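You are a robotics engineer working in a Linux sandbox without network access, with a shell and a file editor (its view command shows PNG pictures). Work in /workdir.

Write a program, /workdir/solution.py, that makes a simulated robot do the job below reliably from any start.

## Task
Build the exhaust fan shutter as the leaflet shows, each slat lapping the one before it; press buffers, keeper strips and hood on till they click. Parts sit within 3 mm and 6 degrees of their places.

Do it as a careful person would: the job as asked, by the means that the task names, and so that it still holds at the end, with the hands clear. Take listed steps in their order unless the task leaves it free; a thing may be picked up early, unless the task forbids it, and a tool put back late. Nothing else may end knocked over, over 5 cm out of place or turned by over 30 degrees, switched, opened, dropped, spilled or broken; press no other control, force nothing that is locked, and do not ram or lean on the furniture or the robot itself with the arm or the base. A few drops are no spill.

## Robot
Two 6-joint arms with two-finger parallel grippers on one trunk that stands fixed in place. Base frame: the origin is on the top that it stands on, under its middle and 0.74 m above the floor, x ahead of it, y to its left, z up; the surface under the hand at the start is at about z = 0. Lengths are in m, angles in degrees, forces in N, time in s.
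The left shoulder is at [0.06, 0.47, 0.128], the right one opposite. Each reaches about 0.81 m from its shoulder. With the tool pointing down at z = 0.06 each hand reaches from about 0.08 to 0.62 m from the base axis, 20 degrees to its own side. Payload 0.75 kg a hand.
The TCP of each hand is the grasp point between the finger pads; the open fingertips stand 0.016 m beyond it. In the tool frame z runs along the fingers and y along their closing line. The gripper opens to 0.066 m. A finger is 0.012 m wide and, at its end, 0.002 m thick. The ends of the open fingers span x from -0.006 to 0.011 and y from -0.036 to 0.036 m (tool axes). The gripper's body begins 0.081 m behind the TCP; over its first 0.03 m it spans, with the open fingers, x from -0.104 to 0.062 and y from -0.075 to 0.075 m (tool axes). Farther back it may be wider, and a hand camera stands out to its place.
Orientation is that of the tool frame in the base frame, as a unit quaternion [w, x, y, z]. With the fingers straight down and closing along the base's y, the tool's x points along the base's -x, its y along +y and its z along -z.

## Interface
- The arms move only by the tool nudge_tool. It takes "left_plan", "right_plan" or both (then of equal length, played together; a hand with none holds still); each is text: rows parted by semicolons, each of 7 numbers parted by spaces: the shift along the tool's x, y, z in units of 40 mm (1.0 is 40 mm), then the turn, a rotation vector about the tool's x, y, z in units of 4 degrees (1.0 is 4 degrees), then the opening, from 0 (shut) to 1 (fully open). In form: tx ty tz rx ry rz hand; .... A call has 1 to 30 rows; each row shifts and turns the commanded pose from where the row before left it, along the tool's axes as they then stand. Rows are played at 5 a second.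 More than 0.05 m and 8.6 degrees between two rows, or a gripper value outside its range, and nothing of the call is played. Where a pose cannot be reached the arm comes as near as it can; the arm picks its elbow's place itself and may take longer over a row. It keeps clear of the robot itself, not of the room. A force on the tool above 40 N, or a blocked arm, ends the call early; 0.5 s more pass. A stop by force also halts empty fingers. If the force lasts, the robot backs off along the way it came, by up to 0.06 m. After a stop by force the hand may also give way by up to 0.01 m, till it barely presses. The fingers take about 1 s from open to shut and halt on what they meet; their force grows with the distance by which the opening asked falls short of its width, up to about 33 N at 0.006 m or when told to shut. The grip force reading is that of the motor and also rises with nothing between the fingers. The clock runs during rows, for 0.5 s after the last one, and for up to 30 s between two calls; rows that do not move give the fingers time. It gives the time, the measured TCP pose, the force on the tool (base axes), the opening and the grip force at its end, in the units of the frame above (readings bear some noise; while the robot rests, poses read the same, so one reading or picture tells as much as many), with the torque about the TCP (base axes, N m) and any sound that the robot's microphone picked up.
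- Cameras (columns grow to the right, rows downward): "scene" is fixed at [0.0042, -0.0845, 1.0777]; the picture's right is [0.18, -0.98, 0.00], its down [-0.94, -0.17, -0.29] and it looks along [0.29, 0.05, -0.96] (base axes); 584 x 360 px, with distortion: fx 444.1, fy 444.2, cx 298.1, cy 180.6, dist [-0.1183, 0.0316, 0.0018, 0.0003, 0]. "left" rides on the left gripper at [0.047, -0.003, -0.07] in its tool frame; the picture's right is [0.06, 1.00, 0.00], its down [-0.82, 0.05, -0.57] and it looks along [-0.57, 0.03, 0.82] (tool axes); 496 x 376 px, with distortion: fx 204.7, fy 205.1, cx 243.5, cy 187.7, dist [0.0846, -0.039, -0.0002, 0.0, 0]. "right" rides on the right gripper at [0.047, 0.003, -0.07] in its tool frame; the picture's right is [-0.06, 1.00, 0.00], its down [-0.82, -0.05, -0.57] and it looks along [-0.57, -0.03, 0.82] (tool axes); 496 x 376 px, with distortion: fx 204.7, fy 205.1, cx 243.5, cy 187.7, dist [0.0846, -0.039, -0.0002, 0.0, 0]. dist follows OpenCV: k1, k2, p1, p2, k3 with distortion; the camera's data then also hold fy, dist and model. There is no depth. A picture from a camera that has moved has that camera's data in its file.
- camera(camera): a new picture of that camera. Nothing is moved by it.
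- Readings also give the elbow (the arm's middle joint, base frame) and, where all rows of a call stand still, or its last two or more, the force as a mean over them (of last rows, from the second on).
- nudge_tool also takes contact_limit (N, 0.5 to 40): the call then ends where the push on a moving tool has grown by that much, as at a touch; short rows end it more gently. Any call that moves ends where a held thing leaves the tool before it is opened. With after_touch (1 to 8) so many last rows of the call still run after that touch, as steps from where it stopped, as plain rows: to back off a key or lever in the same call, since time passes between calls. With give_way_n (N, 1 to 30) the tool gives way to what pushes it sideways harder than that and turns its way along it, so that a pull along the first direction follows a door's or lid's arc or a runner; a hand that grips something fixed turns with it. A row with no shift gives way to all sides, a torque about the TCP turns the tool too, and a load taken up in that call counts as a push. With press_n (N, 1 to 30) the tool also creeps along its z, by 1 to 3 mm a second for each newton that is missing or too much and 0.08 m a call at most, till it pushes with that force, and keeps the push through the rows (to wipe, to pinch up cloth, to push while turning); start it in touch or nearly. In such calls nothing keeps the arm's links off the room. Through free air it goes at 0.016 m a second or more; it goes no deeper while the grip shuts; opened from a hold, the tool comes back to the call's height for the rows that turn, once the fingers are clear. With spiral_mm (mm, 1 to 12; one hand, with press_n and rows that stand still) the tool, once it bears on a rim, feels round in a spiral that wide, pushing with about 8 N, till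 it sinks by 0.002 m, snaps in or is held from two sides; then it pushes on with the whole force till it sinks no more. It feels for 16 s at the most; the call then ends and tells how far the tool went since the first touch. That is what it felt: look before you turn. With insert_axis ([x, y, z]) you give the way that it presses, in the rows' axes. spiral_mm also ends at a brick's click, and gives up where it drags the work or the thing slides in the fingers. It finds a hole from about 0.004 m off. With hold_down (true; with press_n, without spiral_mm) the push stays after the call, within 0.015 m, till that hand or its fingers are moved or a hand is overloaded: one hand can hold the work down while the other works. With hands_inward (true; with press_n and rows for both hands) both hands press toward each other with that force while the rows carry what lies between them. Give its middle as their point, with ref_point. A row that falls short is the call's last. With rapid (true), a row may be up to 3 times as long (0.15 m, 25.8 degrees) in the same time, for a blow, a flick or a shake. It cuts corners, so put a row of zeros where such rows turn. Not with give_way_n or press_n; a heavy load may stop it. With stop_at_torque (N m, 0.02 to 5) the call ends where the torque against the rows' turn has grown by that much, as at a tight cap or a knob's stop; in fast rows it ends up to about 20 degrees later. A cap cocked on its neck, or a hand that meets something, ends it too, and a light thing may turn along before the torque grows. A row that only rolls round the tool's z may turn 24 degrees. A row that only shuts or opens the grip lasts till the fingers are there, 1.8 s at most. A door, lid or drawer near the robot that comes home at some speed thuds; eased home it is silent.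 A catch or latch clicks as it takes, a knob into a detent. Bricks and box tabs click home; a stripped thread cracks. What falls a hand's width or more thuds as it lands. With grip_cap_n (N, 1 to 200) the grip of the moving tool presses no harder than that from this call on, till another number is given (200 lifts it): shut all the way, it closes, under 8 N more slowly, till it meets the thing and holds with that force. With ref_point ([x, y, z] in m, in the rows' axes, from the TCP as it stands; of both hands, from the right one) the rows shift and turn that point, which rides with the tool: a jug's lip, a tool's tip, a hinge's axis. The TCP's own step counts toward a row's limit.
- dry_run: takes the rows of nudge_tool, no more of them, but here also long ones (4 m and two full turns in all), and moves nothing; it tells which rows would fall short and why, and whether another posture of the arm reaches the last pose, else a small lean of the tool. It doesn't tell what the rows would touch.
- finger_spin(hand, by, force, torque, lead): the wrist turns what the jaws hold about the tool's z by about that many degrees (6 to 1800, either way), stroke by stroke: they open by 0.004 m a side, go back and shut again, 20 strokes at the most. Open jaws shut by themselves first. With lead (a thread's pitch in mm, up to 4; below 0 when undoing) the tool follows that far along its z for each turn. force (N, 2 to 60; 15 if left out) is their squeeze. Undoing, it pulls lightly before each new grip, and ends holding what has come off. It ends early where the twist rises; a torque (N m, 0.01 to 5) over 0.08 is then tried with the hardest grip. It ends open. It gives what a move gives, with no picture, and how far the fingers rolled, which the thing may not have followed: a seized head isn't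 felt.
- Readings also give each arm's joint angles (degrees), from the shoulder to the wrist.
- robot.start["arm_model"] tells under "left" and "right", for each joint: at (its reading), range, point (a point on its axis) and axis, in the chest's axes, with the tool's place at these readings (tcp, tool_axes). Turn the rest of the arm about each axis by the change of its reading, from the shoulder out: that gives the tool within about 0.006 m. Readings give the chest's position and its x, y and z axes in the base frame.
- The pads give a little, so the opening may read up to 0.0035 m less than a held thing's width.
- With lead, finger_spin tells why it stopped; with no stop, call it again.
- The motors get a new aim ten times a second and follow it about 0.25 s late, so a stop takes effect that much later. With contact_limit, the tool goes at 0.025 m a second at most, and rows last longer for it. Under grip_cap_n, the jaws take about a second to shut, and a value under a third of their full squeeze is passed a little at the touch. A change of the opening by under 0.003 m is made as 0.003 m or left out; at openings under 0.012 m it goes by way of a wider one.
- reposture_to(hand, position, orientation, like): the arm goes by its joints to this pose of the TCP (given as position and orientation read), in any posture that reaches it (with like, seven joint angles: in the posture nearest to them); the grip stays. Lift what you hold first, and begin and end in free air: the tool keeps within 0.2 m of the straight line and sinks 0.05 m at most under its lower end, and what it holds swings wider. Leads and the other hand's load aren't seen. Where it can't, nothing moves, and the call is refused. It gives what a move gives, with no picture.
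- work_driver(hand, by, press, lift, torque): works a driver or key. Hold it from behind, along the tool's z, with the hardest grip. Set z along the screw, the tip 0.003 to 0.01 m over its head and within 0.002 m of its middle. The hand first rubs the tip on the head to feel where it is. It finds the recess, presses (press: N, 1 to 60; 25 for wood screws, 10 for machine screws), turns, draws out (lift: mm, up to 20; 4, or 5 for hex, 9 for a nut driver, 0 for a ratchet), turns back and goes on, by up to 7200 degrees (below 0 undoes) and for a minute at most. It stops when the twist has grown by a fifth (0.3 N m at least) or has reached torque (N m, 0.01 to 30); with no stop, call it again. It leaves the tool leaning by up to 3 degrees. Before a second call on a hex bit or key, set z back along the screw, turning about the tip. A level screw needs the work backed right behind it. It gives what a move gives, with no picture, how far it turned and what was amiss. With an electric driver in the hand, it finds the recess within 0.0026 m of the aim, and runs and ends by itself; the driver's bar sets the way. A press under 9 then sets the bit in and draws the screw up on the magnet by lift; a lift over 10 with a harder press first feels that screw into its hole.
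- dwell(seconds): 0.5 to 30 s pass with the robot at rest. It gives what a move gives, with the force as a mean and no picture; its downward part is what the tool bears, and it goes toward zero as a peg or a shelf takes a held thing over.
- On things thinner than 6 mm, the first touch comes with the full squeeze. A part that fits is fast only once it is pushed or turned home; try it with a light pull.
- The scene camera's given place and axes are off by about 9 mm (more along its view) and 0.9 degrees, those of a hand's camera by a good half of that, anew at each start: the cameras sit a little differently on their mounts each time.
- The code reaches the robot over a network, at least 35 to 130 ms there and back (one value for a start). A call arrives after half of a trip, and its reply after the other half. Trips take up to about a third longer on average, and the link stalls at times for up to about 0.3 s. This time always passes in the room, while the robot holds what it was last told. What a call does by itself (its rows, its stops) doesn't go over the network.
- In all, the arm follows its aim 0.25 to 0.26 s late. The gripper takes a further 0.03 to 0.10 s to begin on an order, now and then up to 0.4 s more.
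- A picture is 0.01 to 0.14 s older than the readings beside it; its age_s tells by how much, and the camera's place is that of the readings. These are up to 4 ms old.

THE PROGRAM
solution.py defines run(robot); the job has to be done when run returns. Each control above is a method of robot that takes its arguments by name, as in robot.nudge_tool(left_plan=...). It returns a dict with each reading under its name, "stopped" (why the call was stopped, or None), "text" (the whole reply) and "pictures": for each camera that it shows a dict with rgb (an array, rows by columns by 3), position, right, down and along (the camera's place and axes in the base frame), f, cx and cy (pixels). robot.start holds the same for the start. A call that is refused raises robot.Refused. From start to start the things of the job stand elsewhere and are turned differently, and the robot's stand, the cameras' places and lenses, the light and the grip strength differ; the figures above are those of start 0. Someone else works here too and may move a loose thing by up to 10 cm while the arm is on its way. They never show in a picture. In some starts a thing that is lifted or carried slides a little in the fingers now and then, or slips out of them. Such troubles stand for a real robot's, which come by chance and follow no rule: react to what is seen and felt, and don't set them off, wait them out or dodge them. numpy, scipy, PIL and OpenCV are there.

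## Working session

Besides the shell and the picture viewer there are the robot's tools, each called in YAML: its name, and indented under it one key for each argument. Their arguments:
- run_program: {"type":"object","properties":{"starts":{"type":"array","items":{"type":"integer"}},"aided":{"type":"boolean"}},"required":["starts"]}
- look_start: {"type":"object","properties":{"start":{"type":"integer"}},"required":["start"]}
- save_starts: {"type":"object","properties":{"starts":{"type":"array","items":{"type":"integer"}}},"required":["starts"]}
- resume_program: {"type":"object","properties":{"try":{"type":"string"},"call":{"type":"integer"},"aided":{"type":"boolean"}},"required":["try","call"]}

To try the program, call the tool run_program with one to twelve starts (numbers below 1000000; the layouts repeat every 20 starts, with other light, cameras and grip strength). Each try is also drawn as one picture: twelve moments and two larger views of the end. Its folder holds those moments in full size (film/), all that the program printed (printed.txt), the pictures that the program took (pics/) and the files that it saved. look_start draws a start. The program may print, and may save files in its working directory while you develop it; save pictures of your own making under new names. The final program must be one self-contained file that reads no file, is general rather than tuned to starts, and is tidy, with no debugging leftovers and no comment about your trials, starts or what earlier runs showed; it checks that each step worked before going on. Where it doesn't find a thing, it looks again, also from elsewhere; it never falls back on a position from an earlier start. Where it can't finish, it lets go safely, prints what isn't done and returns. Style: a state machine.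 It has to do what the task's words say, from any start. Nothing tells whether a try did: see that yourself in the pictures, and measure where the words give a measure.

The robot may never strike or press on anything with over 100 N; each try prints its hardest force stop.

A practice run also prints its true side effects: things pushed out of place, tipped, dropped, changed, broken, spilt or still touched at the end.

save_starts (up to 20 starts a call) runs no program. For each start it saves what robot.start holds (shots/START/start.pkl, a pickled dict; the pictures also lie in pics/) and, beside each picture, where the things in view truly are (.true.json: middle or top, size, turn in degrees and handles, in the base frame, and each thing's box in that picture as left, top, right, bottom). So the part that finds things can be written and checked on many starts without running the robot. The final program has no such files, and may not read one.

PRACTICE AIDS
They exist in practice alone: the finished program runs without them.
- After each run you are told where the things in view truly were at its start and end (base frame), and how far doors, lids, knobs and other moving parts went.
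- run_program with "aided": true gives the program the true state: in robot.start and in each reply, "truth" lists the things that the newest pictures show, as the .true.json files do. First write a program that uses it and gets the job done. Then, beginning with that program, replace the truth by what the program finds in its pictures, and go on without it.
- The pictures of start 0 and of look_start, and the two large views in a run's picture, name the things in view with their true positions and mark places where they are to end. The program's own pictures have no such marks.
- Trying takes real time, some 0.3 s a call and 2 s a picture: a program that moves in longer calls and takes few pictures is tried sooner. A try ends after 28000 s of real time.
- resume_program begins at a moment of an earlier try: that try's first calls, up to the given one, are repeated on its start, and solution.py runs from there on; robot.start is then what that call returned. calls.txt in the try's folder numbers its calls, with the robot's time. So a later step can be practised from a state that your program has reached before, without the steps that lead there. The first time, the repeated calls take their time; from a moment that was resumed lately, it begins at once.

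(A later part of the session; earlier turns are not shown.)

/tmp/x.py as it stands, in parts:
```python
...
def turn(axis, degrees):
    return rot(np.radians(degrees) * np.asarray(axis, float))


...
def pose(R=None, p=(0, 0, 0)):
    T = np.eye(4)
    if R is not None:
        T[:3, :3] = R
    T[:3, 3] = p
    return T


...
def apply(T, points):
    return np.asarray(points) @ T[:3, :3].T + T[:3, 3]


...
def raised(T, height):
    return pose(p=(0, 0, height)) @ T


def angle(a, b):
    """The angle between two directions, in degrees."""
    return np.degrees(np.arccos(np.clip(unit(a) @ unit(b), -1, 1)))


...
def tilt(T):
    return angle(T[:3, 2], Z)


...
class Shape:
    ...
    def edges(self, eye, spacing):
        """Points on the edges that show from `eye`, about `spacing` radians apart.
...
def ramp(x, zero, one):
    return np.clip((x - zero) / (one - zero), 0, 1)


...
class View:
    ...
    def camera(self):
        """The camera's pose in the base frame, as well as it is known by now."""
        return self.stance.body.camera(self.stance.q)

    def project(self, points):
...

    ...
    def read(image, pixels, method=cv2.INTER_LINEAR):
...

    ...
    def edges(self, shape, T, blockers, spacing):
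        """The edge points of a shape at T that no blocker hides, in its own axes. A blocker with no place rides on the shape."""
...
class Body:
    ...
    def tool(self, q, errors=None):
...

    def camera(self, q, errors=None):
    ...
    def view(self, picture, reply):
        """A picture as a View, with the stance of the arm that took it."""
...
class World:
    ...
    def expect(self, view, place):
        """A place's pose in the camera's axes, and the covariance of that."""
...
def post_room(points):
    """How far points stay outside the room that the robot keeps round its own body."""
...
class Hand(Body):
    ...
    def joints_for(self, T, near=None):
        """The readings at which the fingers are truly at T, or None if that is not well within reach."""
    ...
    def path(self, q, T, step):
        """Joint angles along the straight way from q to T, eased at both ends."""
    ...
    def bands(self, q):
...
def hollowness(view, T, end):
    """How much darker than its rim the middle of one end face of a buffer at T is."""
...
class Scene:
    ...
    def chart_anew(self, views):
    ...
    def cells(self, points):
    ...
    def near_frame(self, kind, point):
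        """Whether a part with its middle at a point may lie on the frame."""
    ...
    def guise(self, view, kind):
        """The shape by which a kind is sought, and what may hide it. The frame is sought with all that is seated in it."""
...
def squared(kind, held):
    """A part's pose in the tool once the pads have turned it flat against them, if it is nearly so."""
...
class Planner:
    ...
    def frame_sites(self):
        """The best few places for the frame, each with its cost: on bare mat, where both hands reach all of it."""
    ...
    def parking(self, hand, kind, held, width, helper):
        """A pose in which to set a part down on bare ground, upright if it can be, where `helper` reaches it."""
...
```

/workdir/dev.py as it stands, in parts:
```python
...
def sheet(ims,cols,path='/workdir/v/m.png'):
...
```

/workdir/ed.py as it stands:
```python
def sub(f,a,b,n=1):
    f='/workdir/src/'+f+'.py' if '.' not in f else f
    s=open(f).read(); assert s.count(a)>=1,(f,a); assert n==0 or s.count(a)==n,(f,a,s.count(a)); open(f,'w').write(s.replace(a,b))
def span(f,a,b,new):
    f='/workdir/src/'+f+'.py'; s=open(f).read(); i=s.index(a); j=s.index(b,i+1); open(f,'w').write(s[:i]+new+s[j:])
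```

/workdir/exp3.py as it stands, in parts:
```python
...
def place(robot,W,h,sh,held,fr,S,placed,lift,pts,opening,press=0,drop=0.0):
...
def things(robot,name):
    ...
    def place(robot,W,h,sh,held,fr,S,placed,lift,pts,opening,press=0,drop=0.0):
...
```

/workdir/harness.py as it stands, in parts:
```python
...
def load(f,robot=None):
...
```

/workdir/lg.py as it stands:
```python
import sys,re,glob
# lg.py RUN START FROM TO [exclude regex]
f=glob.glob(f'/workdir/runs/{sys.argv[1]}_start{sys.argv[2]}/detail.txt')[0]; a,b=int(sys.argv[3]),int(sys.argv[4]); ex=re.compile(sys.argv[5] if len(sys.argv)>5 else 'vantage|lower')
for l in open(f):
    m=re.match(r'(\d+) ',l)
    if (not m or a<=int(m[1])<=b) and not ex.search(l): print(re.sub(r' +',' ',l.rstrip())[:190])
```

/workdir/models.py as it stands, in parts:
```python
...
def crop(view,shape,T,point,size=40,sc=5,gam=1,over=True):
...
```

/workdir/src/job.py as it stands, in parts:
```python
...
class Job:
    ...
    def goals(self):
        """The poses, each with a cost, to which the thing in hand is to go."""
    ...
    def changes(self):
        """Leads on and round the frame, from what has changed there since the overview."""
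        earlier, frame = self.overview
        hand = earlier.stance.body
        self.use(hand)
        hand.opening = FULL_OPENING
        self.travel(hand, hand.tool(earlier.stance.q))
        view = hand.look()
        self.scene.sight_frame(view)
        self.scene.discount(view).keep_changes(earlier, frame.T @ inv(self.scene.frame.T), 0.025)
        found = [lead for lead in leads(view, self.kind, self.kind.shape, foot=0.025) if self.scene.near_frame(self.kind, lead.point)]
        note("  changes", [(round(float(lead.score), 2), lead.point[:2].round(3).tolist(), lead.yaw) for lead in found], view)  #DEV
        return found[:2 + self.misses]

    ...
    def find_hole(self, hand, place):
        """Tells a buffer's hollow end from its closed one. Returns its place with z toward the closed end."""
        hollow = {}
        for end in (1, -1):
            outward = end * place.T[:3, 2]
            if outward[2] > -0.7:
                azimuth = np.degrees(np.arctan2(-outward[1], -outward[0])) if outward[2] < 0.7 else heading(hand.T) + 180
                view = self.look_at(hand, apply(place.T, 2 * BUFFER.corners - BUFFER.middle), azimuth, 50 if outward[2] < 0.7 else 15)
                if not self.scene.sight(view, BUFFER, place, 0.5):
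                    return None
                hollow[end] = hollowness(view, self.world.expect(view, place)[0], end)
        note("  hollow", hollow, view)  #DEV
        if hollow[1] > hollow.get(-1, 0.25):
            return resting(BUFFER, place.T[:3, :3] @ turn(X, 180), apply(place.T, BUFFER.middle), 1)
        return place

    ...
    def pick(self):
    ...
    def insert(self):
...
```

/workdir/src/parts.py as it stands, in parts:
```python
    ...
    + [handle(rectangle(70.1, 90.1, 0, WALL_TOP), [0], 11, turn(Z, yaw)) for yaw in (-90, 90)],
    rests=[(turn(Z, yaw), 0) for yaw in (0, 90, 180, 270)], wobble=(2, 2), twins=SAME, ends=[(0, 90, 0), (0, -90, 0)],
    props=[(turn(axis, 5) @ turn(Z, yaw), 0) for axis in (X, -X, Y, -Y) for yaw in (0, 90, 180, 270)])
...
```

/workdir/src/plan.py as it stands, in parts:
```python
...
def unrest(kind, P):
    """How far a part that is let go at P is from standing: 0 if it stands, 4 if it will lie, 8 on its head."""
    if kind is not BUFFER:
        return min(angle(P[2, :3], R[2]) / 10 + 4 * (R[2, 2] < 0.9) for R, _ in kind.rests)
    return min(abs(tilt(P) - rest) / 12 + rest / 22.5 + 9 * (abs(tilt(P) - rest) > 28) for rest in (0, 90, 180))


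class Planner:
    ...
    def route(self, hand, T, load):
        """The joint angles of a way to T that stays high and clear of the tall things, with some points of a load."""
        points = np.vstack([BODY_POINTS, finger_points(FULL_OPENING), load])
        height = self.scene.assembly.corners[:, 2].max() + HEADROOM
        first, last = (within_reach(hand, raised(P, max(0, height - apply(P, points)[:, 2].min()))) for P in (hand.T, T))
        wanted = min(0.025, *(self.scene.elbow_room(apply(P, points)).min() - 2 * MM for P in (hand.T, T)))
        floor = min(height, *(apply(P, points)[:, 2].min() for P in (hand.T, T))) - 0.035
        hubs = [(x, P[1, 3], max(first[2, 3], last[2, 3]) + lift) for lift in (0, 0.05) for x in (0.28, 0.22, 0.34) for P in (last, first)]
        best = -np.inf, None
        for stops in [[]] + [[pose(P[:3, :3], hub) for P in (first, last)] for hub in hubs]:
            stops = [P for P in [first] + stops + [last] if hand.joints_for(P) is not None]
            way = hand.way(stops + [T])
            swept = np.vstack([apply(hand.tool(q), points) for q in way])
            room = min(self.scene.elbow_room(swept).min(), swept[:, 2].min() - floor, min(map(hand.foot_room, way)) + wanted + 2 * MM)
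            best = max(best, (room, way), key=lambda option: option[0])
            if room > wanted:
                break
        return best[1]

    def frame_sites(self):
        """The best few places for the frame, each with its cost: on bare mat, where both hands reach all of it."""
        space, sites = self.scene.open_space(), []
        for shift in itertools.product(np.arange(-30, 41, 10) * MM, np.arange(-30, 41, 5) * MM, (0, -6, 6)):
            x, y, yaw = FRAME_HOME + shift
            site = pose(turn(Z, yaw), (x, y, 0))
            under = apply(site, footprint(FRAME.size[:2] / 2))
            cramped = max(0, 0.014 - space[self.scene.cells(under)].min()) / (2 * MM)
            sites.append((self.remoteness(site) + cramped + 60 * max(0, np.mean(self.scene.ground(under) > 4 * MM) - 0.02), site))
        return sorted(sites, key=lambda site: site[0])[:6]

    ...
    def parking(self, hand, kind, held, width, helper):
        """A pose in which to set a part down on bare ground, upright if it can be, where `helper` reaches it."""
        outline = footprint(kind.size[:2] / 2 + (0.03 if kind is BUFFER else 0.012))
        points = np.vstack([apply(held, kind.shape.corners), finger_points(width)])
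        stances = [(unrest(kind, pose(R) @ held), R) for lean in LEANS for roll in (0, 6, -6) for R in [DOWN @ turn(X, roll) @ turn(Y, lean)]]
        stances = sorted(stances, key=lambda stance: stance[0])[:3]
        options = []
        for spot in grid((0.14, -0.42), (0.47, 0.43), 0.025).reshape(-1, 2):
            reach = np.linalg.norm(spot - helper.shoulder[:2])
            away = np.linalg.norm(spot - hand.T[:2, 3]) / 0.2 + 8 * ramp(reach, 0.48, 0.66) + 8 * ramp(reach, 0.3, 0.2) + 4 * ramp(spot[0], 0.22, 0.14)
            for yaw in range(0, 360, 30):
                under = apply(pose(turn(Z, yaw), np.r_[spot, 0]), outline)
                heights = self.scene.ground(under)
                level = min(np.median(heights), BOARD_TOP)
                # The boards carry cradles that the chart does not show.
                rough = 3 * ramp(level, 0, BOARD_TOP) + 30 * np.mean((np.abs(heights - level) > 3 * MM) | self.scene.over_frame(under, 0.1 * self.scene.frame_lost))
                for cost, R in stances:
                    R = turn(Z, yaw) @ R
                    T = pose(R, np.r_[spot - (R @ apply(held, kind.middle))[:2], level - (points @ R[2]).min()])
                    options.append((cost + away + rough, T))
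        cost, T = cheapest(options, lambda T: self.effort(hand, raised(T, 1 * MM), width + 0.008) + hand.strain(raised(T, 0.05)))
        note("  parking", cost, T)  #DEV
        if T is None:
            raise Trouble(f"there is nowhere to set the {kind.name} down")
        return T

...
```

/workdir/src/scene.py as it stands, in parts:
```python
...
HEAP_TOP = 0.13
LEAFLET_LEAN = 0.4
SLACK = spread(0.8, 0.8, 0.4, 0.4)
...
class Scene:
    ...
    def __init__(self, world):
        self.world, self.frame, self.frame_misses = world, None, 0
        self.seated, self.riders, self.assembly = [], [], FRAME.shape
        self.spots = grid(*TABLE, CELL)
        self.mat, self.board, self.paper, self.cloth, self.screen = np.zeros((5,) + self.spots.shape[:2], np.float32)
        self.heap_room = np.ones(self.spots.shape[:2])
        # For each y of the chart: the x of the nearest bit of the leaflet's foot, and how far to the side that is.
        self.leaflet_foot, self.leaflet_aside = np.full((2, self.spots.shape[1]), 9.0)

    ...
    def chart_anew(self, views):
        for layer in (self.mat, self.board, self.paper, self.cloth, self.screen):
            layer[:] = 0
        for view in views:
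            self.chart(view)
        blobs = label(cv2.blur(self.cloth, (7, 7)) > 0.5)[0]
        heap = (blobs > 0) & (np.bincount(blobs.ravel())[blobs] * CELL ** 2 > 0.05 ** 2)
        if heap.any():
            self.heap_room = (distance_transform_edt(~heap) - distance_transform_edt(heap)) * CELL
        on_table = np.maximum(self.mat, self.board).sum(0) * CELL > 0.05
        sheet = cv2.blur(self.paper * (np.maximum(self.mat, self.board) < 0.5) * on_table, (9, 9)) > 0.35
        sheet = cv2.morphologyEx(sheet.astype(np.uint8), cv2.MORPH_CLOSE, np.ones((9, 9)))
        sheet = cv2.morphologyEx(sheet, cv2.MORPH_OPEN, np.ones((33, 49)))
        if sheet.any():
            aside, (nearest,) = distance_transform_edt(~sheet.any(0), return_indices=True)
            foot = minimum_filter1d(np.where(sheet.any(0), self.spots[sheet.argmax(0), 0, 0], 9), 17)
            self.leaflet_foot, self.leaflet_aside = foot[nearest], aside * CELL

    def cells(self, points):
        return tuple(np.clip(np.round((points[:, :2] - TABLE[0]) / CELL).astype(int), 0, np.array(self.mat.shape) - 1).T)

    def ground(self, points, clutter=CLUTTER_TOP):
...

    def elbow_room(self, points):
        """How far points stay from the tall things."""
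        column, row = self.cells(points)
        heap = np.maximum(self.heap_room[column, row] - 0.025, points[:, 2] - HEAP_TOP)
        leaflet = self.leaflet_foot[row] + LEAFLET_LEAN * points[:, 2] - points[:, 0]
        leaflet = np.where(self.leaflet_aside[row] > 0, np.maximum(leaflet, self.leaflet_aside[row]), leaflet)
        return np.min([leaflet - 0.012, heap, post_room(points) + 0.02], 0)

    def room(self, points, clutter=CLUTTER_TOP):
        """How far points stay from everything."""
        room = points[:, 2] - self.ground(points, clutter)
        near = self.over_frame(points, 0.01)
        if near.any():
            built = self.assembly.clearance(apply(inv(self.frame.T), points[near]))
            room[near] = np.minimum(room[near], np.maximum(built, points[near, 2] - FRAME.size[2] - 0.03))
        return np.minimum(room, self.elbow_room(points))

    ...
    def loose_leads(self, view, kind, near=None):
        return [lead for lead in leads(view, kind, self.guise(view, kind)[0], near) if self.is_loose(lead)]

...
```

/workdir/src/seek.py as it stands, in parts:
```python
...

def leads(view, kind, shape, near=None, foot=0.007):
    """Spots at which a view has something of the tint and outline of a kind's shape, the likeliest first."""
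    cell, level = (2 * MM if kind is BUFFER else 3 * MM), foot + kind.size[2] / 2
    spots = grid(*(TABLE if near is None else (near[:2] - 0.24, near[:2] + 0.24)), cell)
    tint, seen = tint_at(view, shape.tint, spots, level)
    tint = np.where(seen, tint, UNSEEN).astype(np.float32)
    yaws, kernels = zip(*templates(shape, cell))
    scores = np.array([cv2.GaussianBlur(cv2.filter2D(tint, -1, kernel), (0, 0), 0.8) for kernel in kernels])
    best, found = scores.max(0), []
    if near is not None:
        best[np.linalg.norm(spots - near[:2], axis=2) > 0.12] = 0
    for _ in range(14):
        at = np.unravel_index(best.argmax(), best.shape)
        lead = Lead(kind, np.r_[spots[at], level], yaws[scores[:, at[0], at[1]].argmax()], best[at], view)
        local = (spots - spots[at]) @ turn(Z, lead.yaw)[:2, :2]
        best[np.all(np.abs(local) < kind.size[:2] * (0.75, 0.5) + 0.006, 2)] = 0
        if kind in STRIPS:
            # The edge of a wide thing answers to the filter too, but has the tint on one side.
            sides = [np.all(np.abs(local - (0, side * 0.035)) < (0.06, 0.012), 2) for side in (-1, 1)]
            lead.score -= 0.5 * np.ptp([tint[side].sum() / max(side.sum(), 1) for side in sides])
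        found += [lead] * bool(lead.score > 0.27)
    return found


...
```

View /workdir/v/m1.png

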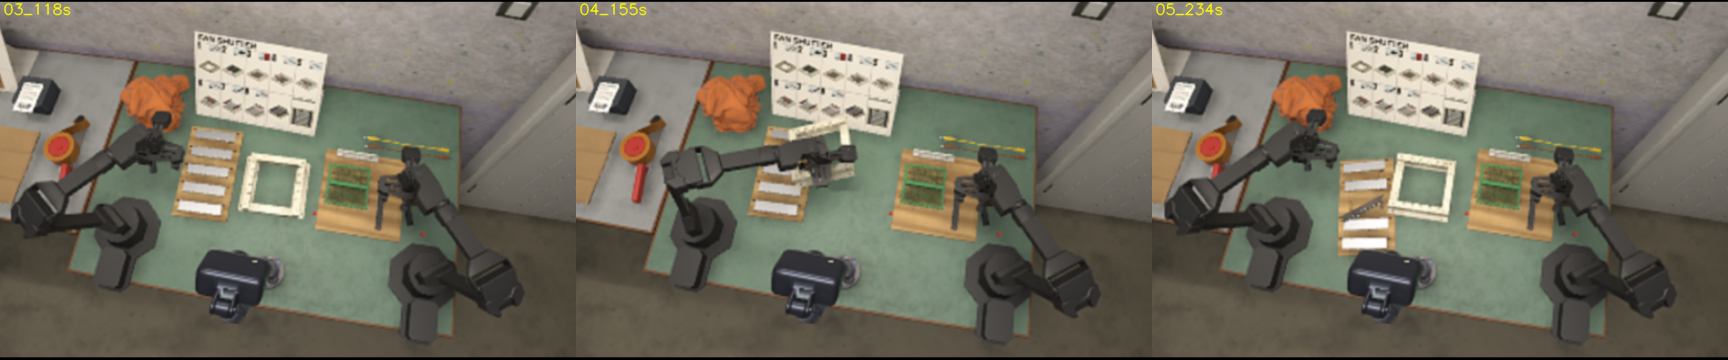

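View /workdir/v/m.png

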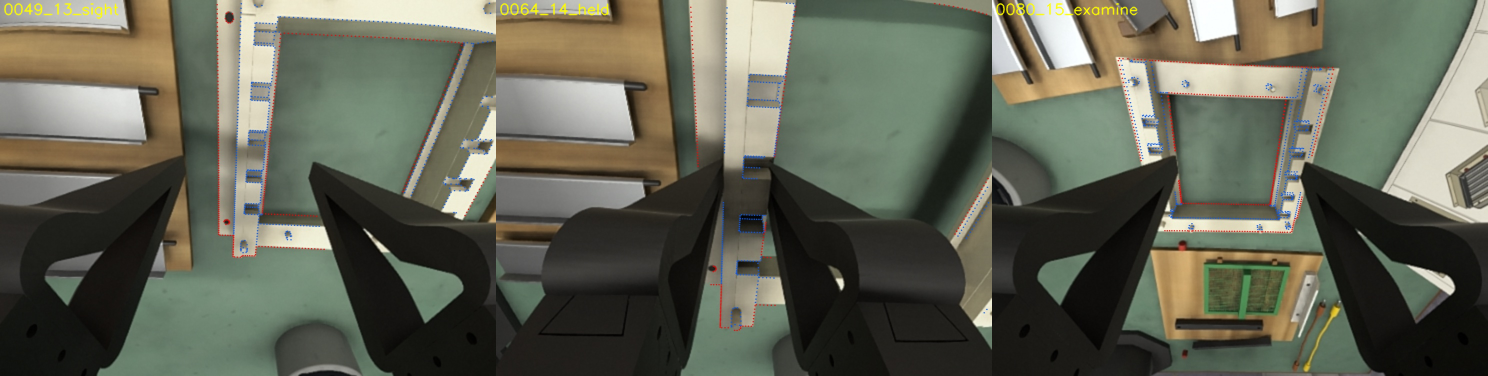

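```bash
cd /workdir; python lg.py 037 214 215 465 'settle|vantage|lower|sight|leads' | cut -c1-170
```

```text
216 examine buffer 0.863 0 0.905 [91, 91, 89, 60, 60, 55] at [414, -69, 8] -63 90
218 examine buffer 0.859 0 0.923 [92, 92, 92, 92, 67, 66, 65] at [414, -70, 7] -38 89
224 hollow {1: np.float32(0.73403895), -1: np.float32(-0.03450301)}
224 check [[-102.4, 198.5, -13.3]] 90.5 False
224 STATE pick buffer 2 t=476.8 real=763
224 pick right 16 1 0 0 0 0 0.013
231 grip 11 11.9
233 held W0.85 m0.92 w0.87 c0.70 s1.7 n41 [ 0.2 -0.3 0.6 -0.9 -1.6 0. ]
233 STATE route buffer 2 t=494.5 real=791
233 route inf 16.1
233 STATE set_down buffer 2 t=494.5 real=791
233 parking 7.68 [[ 1. -0. -0. 0.41] [-0. -0.99 -0.1 -0.07] [ 0. 0.1 -0.99 0.02] [ 0. 0. 0. 1. ]]
243 STATE find buffer 2 t=509.6 real=816
245 examine buffer 0.859 0 0.918 [93, 92, 89, 89, 86, 86] at [415, -70, 6] 1 88
247 examine buffer 0.863 0 0.9 [92, 91, 91, 91, 90, 68, 68] at [415, -70, 8] -19 88
252 hollow {1: np.float32(-0.0064191776), -1: np.float32(-0.09246461)}
252 check [[-104.2, 195.7, -11.9]] 91.8 False
252 STATE pick buffer 2 t=541.4 real=857
252 pick right 16 -1 0 0 0 0 0.013
263 grip 11.2 11.8
265 held W0.98 m0.99 w0.99 c0.92 s0.6 n25 [ 0. 0.2 -0.3 0.1 -0. -0. ]
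265 STATE route buffer 2 t=561.1 real=883
265 route inf 16
265 STATE set_down buffer 2 t=561.1 real=883
265 parking 7.54 [[ 0.82 -0. 0.57 0.35] [-0. -1. -0. -0.17] [ 0.57 0. -0.82 0.02] [ 0. 0. 0. 1. ]]
277 STATE find buffer 2 t=587.8 real=922
281 examine buffer 0.928 0 0.939 [95, 94, 92, 92, 85, 74] at [365, -171, 23] -89 91
283 examine buffer 0.922 0 0.943 [94, 94, 94, 94, 94, 70, 69] at [365, -173, 21] -84 90
288 hollow {1: np.float32(0.037743684), -1: np.float32(1.2112554)}
288 check [[-46.1, 303.1, 0.4]] 89.8 False
288 STATE pick buffer 2 t=622.3 real=960
288 pick right 15.7 1 0 28 0 0 0.013
294 PRINT buffer, pick: something is in the fingers' way
294 STATE recover buffer 2 t=634.7 real=977
296 STATE find buffer 2 t=637.6 real=980
298 examine buffer 0.931 0 0.91 [90, 90, 89, 88, 54, 54] at [366, -173, 19] 91 88
300 examine buffer 0.947 0 0.934 [91, 91, 91, 91, 90, 71, 68] at [366, -173, 20] 47 90
305 hollow {1: np.float32(0.02478923), -1: np.float32(1.2595302)}
305 check [[-46.2, 303.2, 0.6]] 88.9 False
305 STATE pick buffer 2 t=661.2 real=1011
305 pick right 15.8 -1 0 -40 0 0 0.013
312 PRINT buffer, pick: something is in the fingers' way
312 STATE recover buffer 2 t=679.6 real=1034
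314 STATE find buffer 2 t=682.5 real=1037
316 examine buffer 0.934 0 0.93 [93, 93, 91, 90, 60, 58] at [366, -173, 20] 86 89
318 examine buffer 0.928 0 0.923 [93, 93, 92, 92, 92, 77, 65] at [366, -173, 20] 61 88
323 hollow {1: np.float32(0.028384164), -1: np.float32(0.9291111)}
323 check [[-46.5, 303.3, 0.9]] 88.7 False
323 STATE pick buffer 2 t=709.4 real=1075
323 pick right 16 1 0 0 0 0 0.013
331 grip 11.2 12.1
333 held W0.99 m1.00 w0.99 c0.99 s1.7 n25 [ 0.5 -0. 1. 0. 0.2 -0. ]
333 STATE route buffer 2 t=727.5 real=1104
333 route inf 16
333 STATE set_down buffer 2 t=727.5 real=1104
333 parking 7.03 [[-0.71 0.5 -0.5 0.37] [ 0.41 0.87 0.29 -0.18] [ 0.57 0. -0.82 0.02] [ 0. 0. 0. 1. ]]
341 STATE find buffer 2 t=740.9 real=1128
344 examine buffer 0.936 0 0.934 [95, 94, 94, 83, 83, 77] at [373, -173, 19] 68 88
346 examine buffer 0.935 0 0.943 [95, 95, 95, 94, 82, 75, 73] at [373, -173, 20] 69 88
351 hollow {1: np.float32(-0.029646121), -1: np.float32(0.7229191)}
351 check [[-51.5, 302.8, 0.4]] 88.6 False
351 STATE pick buffer 2 t=769.2 real=1168
351 pick right 16 -1 0 0 0 0 0.013
358 grip 11.2 12.1
360 held W0.93 m0.97 w0.95 c0.84 s1.2 n28 [ 0.5 -0.2 0. 1.1 -0.7 -0.4]
360 STATE route buffer 2 t=786.2 real=1198
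360 route inf 16.1
360 STATE set_down buffer 2 t=786.2 real=1198
360 parking 7.08 [[-0.77 0. 0.64 0.36] [ 0. 1. 0. -0.17] [-0.64 0. -0.77 0.03] [ 0. 0. 0. 1. ]]
370 STATE find buffer 2 t=805.5 real=1238
372 examine buffer 0.928 0 0.949 [96, 96, 93, 93, 85, 64] at [372, -171, 20] -89 93
374 examine buffer 0.927 0 0.944 [95, 95, 95, 95, 95, 75, 69] at [372, -171, 21] -90 94
379 hollow {1: np.float32(0.96477056), -1: np.float32(-0.053366814)}
379 check [[-53.2, 289.6, 0.3]] 86.1 False
379 STATE pick buffer 2 t=833.8 real=1277
379 pick right 15.3 1 0 35 0 0 0.013
386 PRINT buffer, pick: something is in the fingers' way
386 STATE recover buffer 2 t=849.4 real=1303
388 STATE find buffer 2 t=852.3 real=1308
390 examine buffer 0.922 0 0.945 [95, 95, 93, 92, 62, 58] at [372, -171, 20] -86 92
392 examine buffer 0.931 0 0.913 [95, 94, 94, 94, 94, 73, 69] at [372, -171, 20] -89 95
397 hollow {1: np.float32(1.0386539), -1: np.float32(-0.019759765)}
397 check [[-53.1, 289.5, -0.1]] 85.3 False
397 STATE pick buffer 2 t=877.8 real=1345
397 pick right 15.5 -1 0 -40 0 0 0.013
403 PRINT buffer, pick: something is in the fingers' way
403 STATE recover buffer 2 t=888.1 real=1362
405 STATE find buffer 2 t=891.0 real=1367
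407 examine buffer 0.943 0 0.95 [95, 95, 93, 92, 62, 59] at [372, -171, 22] -87 92
409 examine buffer 0.925 0 0.91 [94, 94, 94, 94, 94, 74, 71] at [372, -171, 20] -88 95
414 hollow {1: np.float32(1.0496978), -1: np.float32(-0.006174574)}
414 check [[-53.2, 289.5, 0.0]] 85.1 False
414 STATE pick buffer 2 t=917.3 real=1406
414 pick right 16 -1 0 0 0 0 0.013
422 grip 11.2 12.9
424 held W0.88 m0.97 w0.96 c0.97 s6.1 n26 [ 2. 0.1 3.3 -0. 0.4 -0. ]
424 STATE route buffer 2 t=935.6 real=1440
424 route inf 16
424 STATE set_down buffer 2 t=935.6 real=1440
424 parking 7.05 [[-0.77 0. 0.64 0.36] [ 0. 1. 0. -0.17] [-0.64 0. -0.77 0.03] [ 0. 0. 0. 1. ]]
433 STATE find buffer 2 t=950.2 real=1477
435 examine buffer 0.946 0 0.909 [95, 92, 90, 89, 86, 78] at [376, -170, 20] -84 95
437 examine buffer 0.942 0 0.917 [94, 94, 94, 94, 94, 78, 68] at [376, -170, 20] -85 95
442 hollow {1: np.float32(1.043194), -1: np.float32(-0.0117510455)}
442 check [[-56.8, 288.2, -0.3]] 85.3 False
442 STATE pick buffer 2 t=977.4 real=1522
442 pick right 16 -1 0 0 0 0 0.013
450 grip 11.2 12.9
452 held W0.92 m0.99 w0.99 c0.98 s5.4 n27 [ 2.4 0.3 1.8 -5.3 -0. -2.6]
452 STATE route buffer 2 t=995.5 real=1556
452 route inf 16.2
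452 STATE set_down buffer 2 t=995.5 real=1556
452 parking 7.14 [[-0.79 0.5 -0.36 0.37] [ 0.4 0.86 0.31 -0.17] [ 0.47 0.1 -0.88 0.02] [ 0. 0. 0. 1. ]]
462 STATE give_up buffer 2 t=1011.2 real=1591
462 PRINT Not done: buffer, slat, slat, slat, slat, slat, keeper strip, keeper strip, hood
```

```bash
cd /workdir; ls runs/037_start214/dbg | grep jpg | awk -F_ '$1>=216 && $1<=295' | tr '\n' ' '; cat > crop.py <<'E'
import sys,glob,cv2,numpy as np
from harness import *
from dev import sheet
# crop.py RUN_startN COLS HALF PATTERN...: close-ups round the fitted thing
run=sys.argv[1]; cols=int(sys.argv[2]); half=int(sys.argv[3]); ims=[]
for p in sys.argv[4:]:
    for f in sorted(glob.glob(f'/workdir/runs/{run}/dbg/{p}*.pkl')):
        v,rest=load(f)
        if not rest: continue
        kind=rest[0]; T=inv(v.camera)@rest[1] if isinstance(rest[1],np.ndarray) else rest[1].T if rest[1] else rest[2]
        c=v.project(apply(T,kind.middle)).round().astype(int)
        big=cv2.copyMakeBorder(v.rgb,half,half,half,half,0)[c[1]:c[1]+2*half,c[0]:c[0]+2*half]
        if big.shape[:2]!=(2*half,2*half): continue
        k=260/(2*half); im=cv2.resize(big,(260,260),interpolation=cv2.INTER_CUBIC).copy()
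        pts=v.project(apply(T,v.edges(kind.shape,T,[],1.5)[0]))
        for q in ((pts-c+half+0.5)*k).round().astype(int): cv2.circle(im,tuple(map(int,q)),1,(0,255,255),-1)
        cv2.putText(im,f.split('/')[-1][:-4],(3,14),0,0.45,(255,255,0),1,cv2.LINE_AA); ims.append(im)
sheet(ims,cols); print(len(ims))
E
python crop.py 037_start214 6 30 021[6-9] 022 023 024 025 026 028 029
```

```text
0216_76_examine.jpg 0218_77_examine.jpg 0218_78_sight.jpg 0218_79_sight.jpg 0221_80_sight.jpg 0224_81_sight.jpg 0224_82_hollow.jpg 0227_83_sight.jpg 0233_84_held.jpg 0245_85_examine.jpg 0247_86_examine.jpg 0247_87_sight.jpg 0247_88_sight.jpg 0250_89_sight.jpg 0252_90_sight.jpg 0252_91_hollow.jpg 0254_92_sight.jpg 0265_93_held.jpg 0281_94_examine.jpg 0283_95_examine.jpg 0283_96_sight.jpg 0283_97_sight.jpg 0285_98_sight.jpg 0288_100_hollow.jpg 0288_99_sight.jpg 0290_101_sight.jpg 24
```

View /workdir/v/m.png

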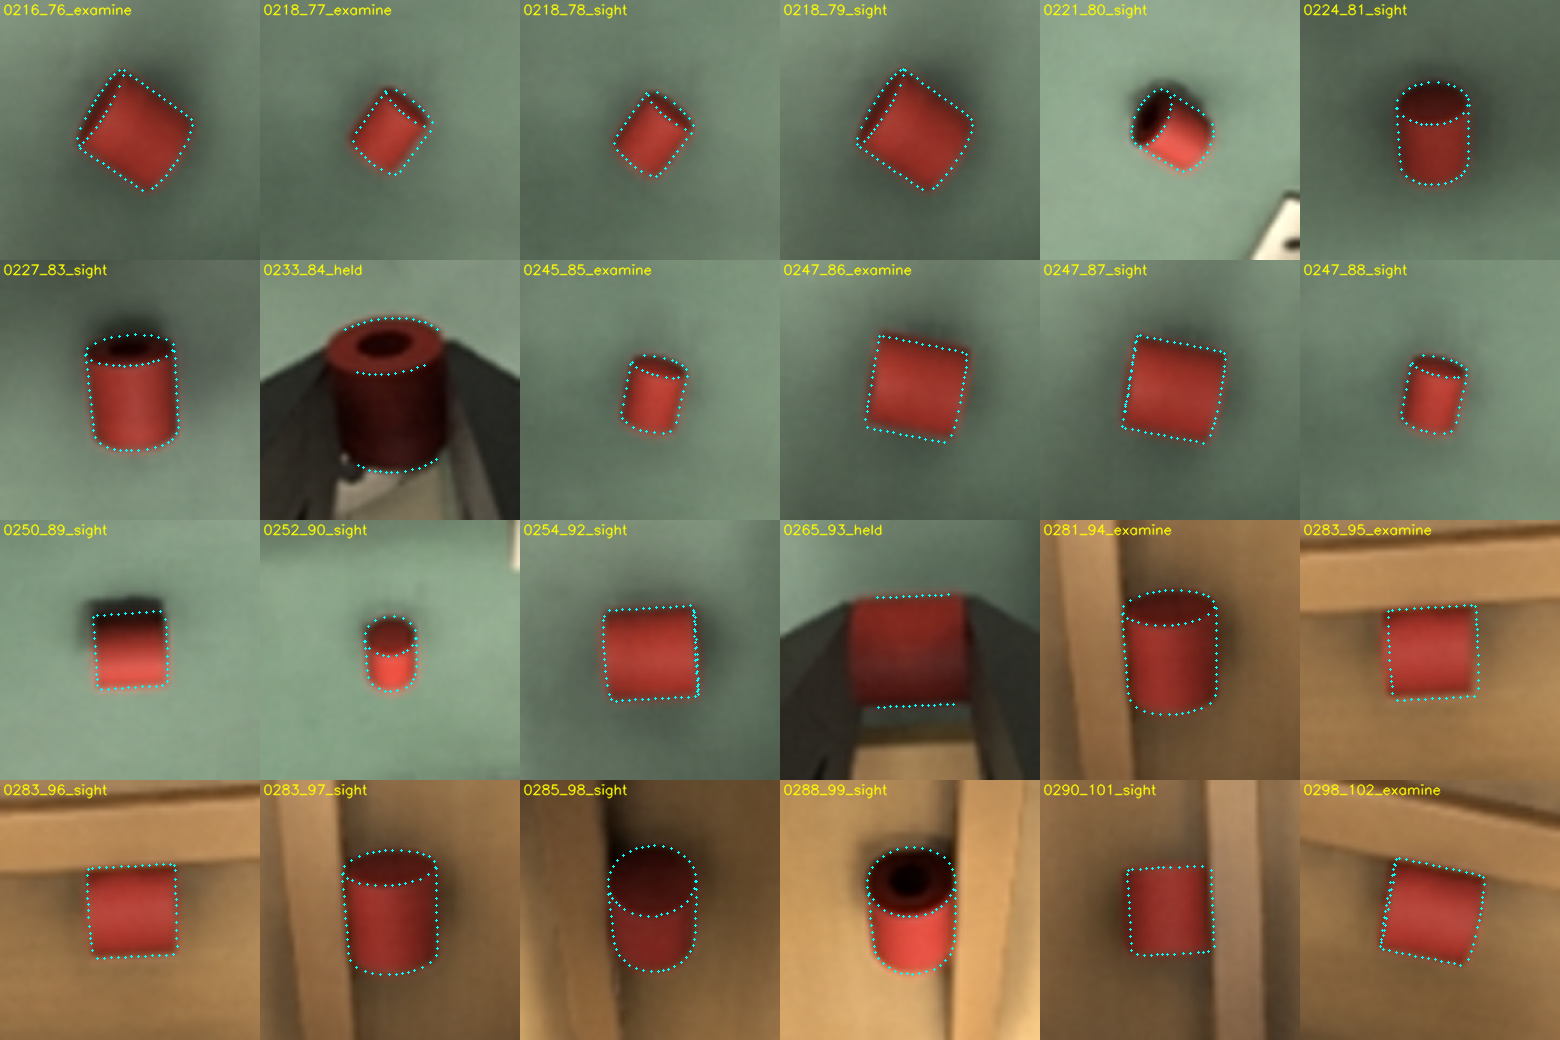

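```bash
cd /workdir; cp -r src old/src_037; cat > t52.py <<'E'
from harness import *
from dev import sheet
job,_=load('runs/037_start204/ck/0597_pick.pkl'); s=job.scene
ims=[]
for v in job.views:
    if v.camera[0,3]<0.26: continue
    im=cv2.resize(v.rgb,None,fx=1.3,fy=1.3).copy()
    for lean,c in((0.4,(255,0,0)),(0.5,(0,255,0)),(0.6,(0,0,255))):
        for y,x0 in((0.073+0.21,0.488),(0.073-0.21,0.495)):
            z=np.linspace(0,0.265,30); p=np.c_[x0+lean*z,z*0+y,z]
            for q in (v.project(apply(inv(v.camera),p))*1.3).round().astype(int): cv2.circle(im,tuple(map(int,q)),1,c,-1)
    ims.append(im)
sheet(ims[:6],3)
E
python t52.py
```

```text
(no output)
```

View /workdir/v/m.png

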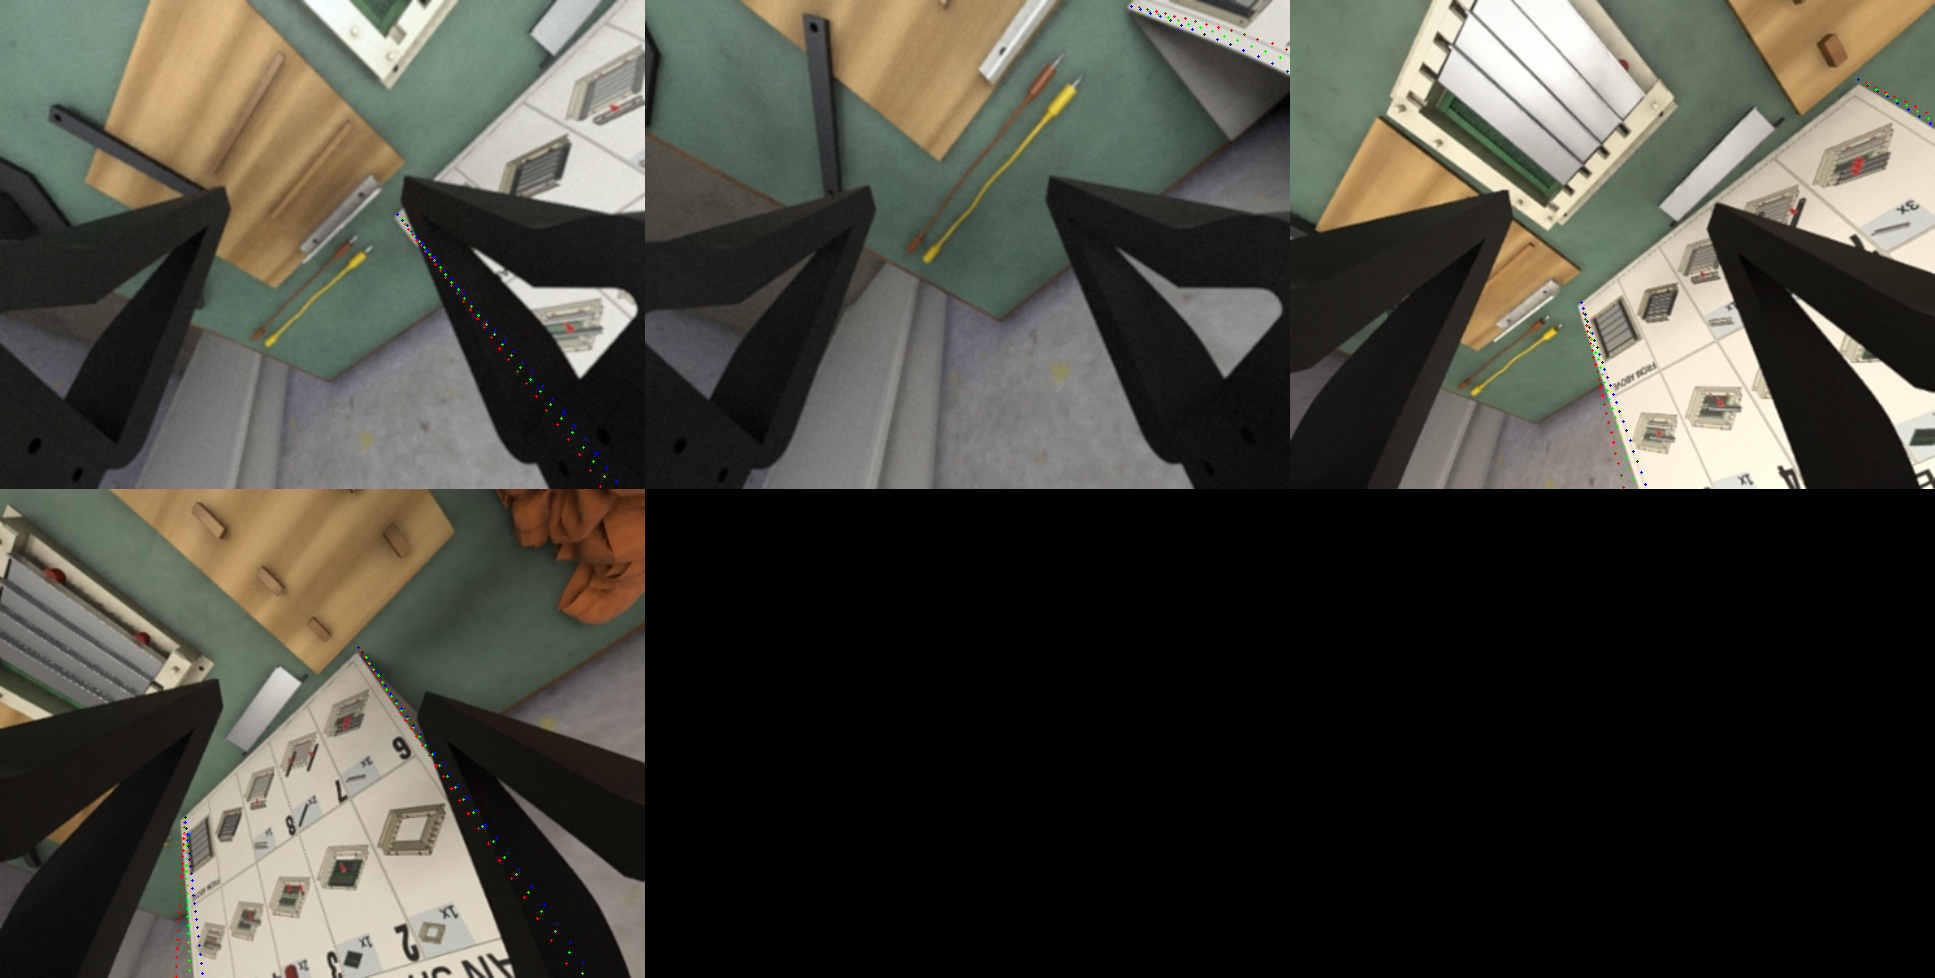

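```bash
cd /workdir; cat > p5.py <<'E'
from ed import *
# leaflet: a straight foot
sub('scene','LEAFLET_LEAN = 0.4','LEAFLET_LEAN = 0.47')
sub('scene',"# For each y of the chart: the x of the nearest bit of the leaflet's foot, and how far to the side that is.","# For each y of the chart: the x of the line of the leaflet's foot, and how far to the side the leaflet is.")
span('scene',"        if sheet.any():\n","    def cells(",'''        if sheet.any():
            rows = np.nonzero(sheet.any(0))[0]
            foot, y = self.spots[sheet.argmax(0), 0, 0][rows], self.spots[0, :, 1]
            lines = [x + slope * (y - y[row]) for x, row in zip(foot[::4], rows[::4]) for slope in np.arange(-0.15, 0.16, 0.01)]
            self.leaflet_foot = max(lines, key=lambda line: ramp(np.abs(line[rows] - foot), 4 * MM, 0).sum())
            self.leaflet_aside = distance_transform_edt(~sheet.any(0)) * CELL

''')
span('scene',"    def elbow_room(","    def room(",'''    def leaflet_room(self, points):
        row = self.cells(points)[1]
        room = self.leaflet_foot[row] + LEAFLET_LEAN * points[:, 2] - points[:, 0]
        return np.where(self.leaflet_aside[row] > 0, np.maximum(room, self.leaflet_aside[row]), room)

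    def elbow_room(self, points):
        """How far points stay from the tall things."""
        heap = np.maximum(self.heap_room[self.cells(points)] - 0.025, points[:, 2] - HEAP_TOP)
        return np.min([self.leaflet_room(points) - 6 * MM, heap, post_room(points) + 0.02], 0)

''')
sub('scene',"leads(view, kind, self.guise(view, kind)[0], near) if","leads(view, kind, self.guise(view, kind)[0], self.leaflet_room, near) if")
sub('seek',"def leads(view, kind, shape, near=None, foot=0.007):\n    \"\"\"Spots at which a view has something of the tint and outline of a kind's shape, the likeliest first.\"\"\"",
 "def leads(view, kind, shape, room, near=None, foot=0.007):\n    \"\"\"Spots at which a view has something of the tint and outline of a kind's shape, the likeliest first.\n\n    What is seen against ground where `room` leaves none does not count.\"\"\"")
sub('seek',"    tint = np.where(seen, tint, UNSEEN).astype(np.float32)\n","""    eye = view.camera[:3, 3]
    ground = eye + (np.insert(spots.reshape(-1, 2), 2, level, 1) - eye) * eye[2] / (eye[2] - level)
    tint = (np.where(seen, tint, UNSEEN) * (room(ground) > 2 * MM).reshape(seen.shape)).astype(np.float32)
""")
sub('job',"found = [lead for lead in leads(view, self.kind, self.kind.shape, foot=0.025) if self.scene.near_frame(self.kind, lead.point)]",
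 "found = leads(view, self.kind, self.kind.shape, self.scene.leaflet_room, foot=0.025)\n        found = [lead for lead in found if self.scene.near_frame(self.kind, lead.point)]")
# frame may lie on a board's edge
sub('parts',"rests=[(turn(Z, yaw), 0) for yaw in (0, 90, 180, 270)], wobble=(2, 2)","rests=[(turn(Z, yaw), 0) for yaw in (0, 90, 180, 270)] + [(turn(X, 1.5), 0)], wobble=(2, 2)")
# buffer
sub('plan','''"""How far a part that is let go at P is from standing: 0 if it stands, 4 if it will lie, 8 on its head."""''','''"""How far a part that is let go at P is from standing: 0 if it stands, more if it will lie, most on its head."""''')
sub('plan',"rest / 22.5 + 9 * (abs(tilt(P) - rest) > 28)","rest / 10 + 19 * (abs(tilt(P) - rest) > 28)")
sub('plan',"rough = 3 * ramp(level, 0, BOARD_TOP) + 30","rough = (7 if kind is BUFFER else 3) * ramp(level, 0, BOARD_TOP) + 30")
sub('plan',"""            for yaw in range(0, 360, 30):
                under =""","""            away += 4 * ramp(self.scene.leaflet_room(np.r_[spot, 0][None])[0], 0.15, 0.05)
            for yaw in range(0, 360, 30):
                under =""")
sub('job',"""                hollow[end] = hollowness(view, self.world.expect(view, place)[0], end)
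""","""                if angle(outward, view.camera[:3, 3] - place.T[:3, 3]) < 72:
                    hollow[end] = hollowness(view, self.world.expect(view, place)[0], end)
""")
sub('job',"if hollow[1] > hollow.get(-1, 0.25):","if hollow.get(1, 0.25) > hollow.get(-1, 0.25):")
# carry high all the way
span('plan',"        floor = min(height,","    def frame_sites(",'''        hubs = [(x, P[1, 3], max(first[2, 3], last[2, 3]) + lift) for lift in (0, 0.05) for x in (0.28, 0.22, 0.34) for P in (last, first)]

        def aloft(q):
            high = hand.joints_for(raised(hand.tool(q), max(0, height - apply(hand.tool(q), points)[:, 2].min())), q)
            return q if high is None else high

        best = -np.inf, None
        for stops in [[]] + [[pose(P[:3, :3], hub) for P in (first, last)] for hub in hubs]:
            up = hand.way(hand.q, [first])
            across = [aloft(q) for q in hand.way(([hand.q] + up)[-1], stops + [last])]
            way = up + across + hand.path(([hand.q] + up + across)[-1], T, 0.035, False)
            swept = np.vstack([apply(hand.tool(q), points) for q in way])
            room = min(self.scene.elbow_room(swept).min(), min(map(hand.foot_room, way)) + wanted + 2 * MM)
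            best = max(best, (room, way), key=lambda option: option[0])
            if room > wanted:
                break
        return best[1]

''')
E
grep -n "minimum_filter1d\|\.way(" -r src
```

```text
src/scene.py:68:            foot = minimum_filter1d(np.where(sheet.any(0), self.spots[sheet.argmax(0), 0, 0], 9), 17)
src/plan.py:135:            way = hand.way(stops + [T])
src/geom.py:7:from scipy.ndimage import distance_transform_edt, label, minimum_filter1dgrep: src/__pycache__/scene.cpython-313.pyc: binary file matches
grep: src/__pycache__/geom.cpython-313.pyc: binary file matches
```

```bash
cd /workdir; python - <<'E'
s=open('p5.py').read()
a=s.index("        best = -np.inf, None\n        for stops"); b=s.index("            swept =")
s=s[:a]+'''        best, up = (-np.inf, None), hand.way(hand.q, [first])
        for stops in [[]] + [[pose(P[:3, :3], hub) for P in (first, last)] for hub in hubs]:
            over = [aloft(q) for q in hand.way(up[-1], stops + [last])]
            way = up[1:] + over[1:] + hand.path(over[-1], T, STRIDE)
'''+s[b:]
s+='''
span('hand',"    def way(","    def bands(",\'\'\'    def way(self, q, poses):
        """Joint angles from q through those of some poses that are within reach."""
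        way = [q]
        for T in poses:
            if self.joints_for(T) is not None and np.abs(gap(T, self.tool(way[-1]))).max() > 2 * MM:
                way += self.path(way[-1], T, STRIDE)
        return way

\'\'\')
sub('hand',"min(2, 0.035 / step)","min(2, STRIDE / step)")
sub('hand',"TOUCH = 9.0\\n","TOUCH = 9.0\\nSTRIDE = 0.035\\n")
sub('geom',", minimum_filter1d","")
span('job',"        load = apply(self.held, self.kind.corners) if","        try:\\n            hand.follow",\'\'\'        load = np.zeros((0, 3))
        if hand is self.hand and self.held is not None:
            load = apply(self.held, self.kind.corners)
            if self.askew:
                load = np.vstack([load, FINGERTIPS + np.linalg.norm(load - FINGERTIPS, axis=1).max() * Z])
            elif self.kind is FRAME:
                load = np.vstack([load, load + FRAME_SAG * Z])
\'\'\')
sub('job',"MOST_POKES = 3\\n","FRAME_SAG = 0.015\\nMOST_POKES = 3\\n")
# the frame is swung the short way
sub('plan',"""            helds = [squared(kind, inv(T) @ P)] + [inv(T) @ P] * (kind is SLAT)
""","""            if kind is FRAME and (end := hand.joints_for(goals[0][1] @ inv(P) @ T)) is not None:
                cost += abs(end - hand.joints_for(T))[5] / np.pi
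            helds = [squared(kind, inv(T) @ P)] + [inv(T) @ P] * (kind is SLAT)
""")
'''
open('p5.py','w').write(s)
E
python p5.py; python t51.py | head -70 | awk 'NR%4==1'; cat > t53.py <<'E'
from harness import *
import time
job,_=load('runs/037_start214/ck/0045_pick.pkl'); job.plan.pick(FRAME,job.part.T,job.goals())
for n in ('0224','0252','0288','0323'):
    job,_=load(f'runs/037_start214/ck/{n}_pick.pkl'); t=time.time(); hand,g,sp=job.plan.pick(BUFFER,job.part.T,job.goals())
    T,w,_=g.at(job.part.T); held=squared(BUFFER,inv(T)@job.part.T); hand.q=hand.joints_for(T)
    P=job.plan.parking(hand,BUFFER,held,w,hand)@held; print(n,P[:3,3].round(3),tilt(P),time.time()-t)
for n in ('0597_pick','0706_pick'):
    job,_=load(f'runs/037_start204/ck/{n}.pkl'); s=job.scene; s.chart_anew(job.views); print(s.leaflet_foot[[200,280,360]])
    job.plan.pick(SLAT,job.part.T,job.goals())
for n in ('0535_find','0569_find','0640_find'):
    job,_=load(f'runs/037_start204/ck/{n}.pkl'); s=job.scene; s.chart_anew(job.views); job.leads()
E
python t53.py
```

```text
held [ 0.43 80.26 28.08] [122.7  122.55  10.16] T [0.27 0.11 0.07] frame now [0.28 0.03 0.04] -88.97659639258127 1.6650734401214704 target [0.28 0.04 0.  ] 180.0
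[  63.   14.   96.  -10.   69. -111.] [283.  33.  78.] -86 1 low 77.0
[ 62.  15.  94.  -9.  69. -82.] [332.  40.  85.] -56 5 low 75.0
[ 61.  16.  90.  -7.  71. -51.] [370.  68.  97.] -22 10 low 75.0
[ 59.  18.  86.  -5.  73. -19.] [384. 106. 102.] 12 13 low 75.0
[58. 20. 83. -3. 74. 12.] [371. 138.  98.] 46 15 low 75.0
[57. 21. 78. -1. 76. 44.] [340. 150. 104.] 79 14 low 75.0
[55. 24. 75.  1. 77. 76.] [304. 136. 100.] 113 11 low 75.0
[ 54.  26.  73.   3.  75. 108.] [278.  97.  89.] 147 6 low 75.0
[ 53.  29.  73.   4.  72. 137.] [274.  49.  75.] 177 1 low 75.0
[ 53.  32.  77.   5.  65. 139.] [275.  45.  30.] -180 0 low 31.0
67 17 165.9 [0.3574, 0.0516, 0.0568] [-0.2, -0.6, -3.2] [0.22, -0.18, 0.1] 0.02 None
71 2 170.3 [0.3563, 0.0497, 0.0345] [0.9, -0.5, -2.2] [-0.12, 0.01, 0.11] 0.0198 None
75 2 174.3 [0.356, 0.0499, 0.0331] [2.5, -1.6, -2.0] [0.26, 0.34, 0.04] 0.0198 None
   pick left 2.78 -1 0 -10 0 0 0.013
   pick left 16.8 1 0 28 0 0 0.013
   parking 4.74 [[-0.66 -0.5   0.56  0.36] [-0.38  0.87  0.32  0.4 ] [-0.64  0.   -0.77  0.02] [ 0.    0.    0.    1.  ]]
0224 [0.36 0.4  0.  ] 22.503003798637383 4.817399740219116
   pick right 16.6 1 0 28 0 0 0.013
   parking 6.32 [[-0.   -1.    0.    0.41] [-0.77  0.    0.64 -0.43] [-0.64  0.   -0.77  0.02] [ 0.    0.    0.    1.  ]]
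0252 [ 0.41 -0.42  0.  ] 23.779468734639483 5.149507999420166
   pick right 15.7 1 0 28 0 0 0.013
   parking 5.69 [[ 0.38 -0.87 -0.32  0.37] [-0.66 -0.5   0.56 -0.43] [-0.64  0.   -0.77  0.02] [ 0.    0.    0.    1.  ]]
0288 [ 0.37 -0.42  0.  ] 21.791507573234338 5.356330394744873
   pick right 18.3 -1 0 -28 0 0 0.013
   parking 5.98 [[ 0.41 -0.87  0.29  0.36] [-0.71 -0.5  -0.5  -0.41] [ 0.57  0.   -0.82  0.02] [ 0.    0.    0.    1.  ]]
0323 [ 0.36 -0.42  0.  ] 25.712089192324896 5.1056694984436035
[0.49 0.49 0.49]
   pick left 4.15 -1 0.028 -10 -7 0 0.013
[0.49 0.49 0.49]
   pick left 9.1 -1 0.02 -10 -7 0 0.013
   leads [(0.9, [0.455, 0.125]), (0.7, [0.431, -0.184]), (0.66, [0.44, -0.163]), (0.47, [0.182, -0.262]), (0.43, [0.218, -0.262]), (0.42, [0.437, -0.238]), (0.3, [0.644, 0.347])]
   leads [(0.9, [0.452, 0.137]), (0.71, [0.428, -0.184]), (0.55, [0.44, -0.142]), (0.45, [0.437, -0.238]), (0.44, [0.182, -0.262]), (0.38, [0.575, -0.151]), (0.32, [0.107, -0.571])]
   leads [(0.92, [0.455, 0.14]), (0.69, [0.437, -0.187]), (0.64, [0.446, 0.167]), (0.44, [0.182, -0.268]), (0.37, [0.62, 0.296]), (0.3, [0.224, -0.259]), (0.29, [0.455, -0.268])]
```

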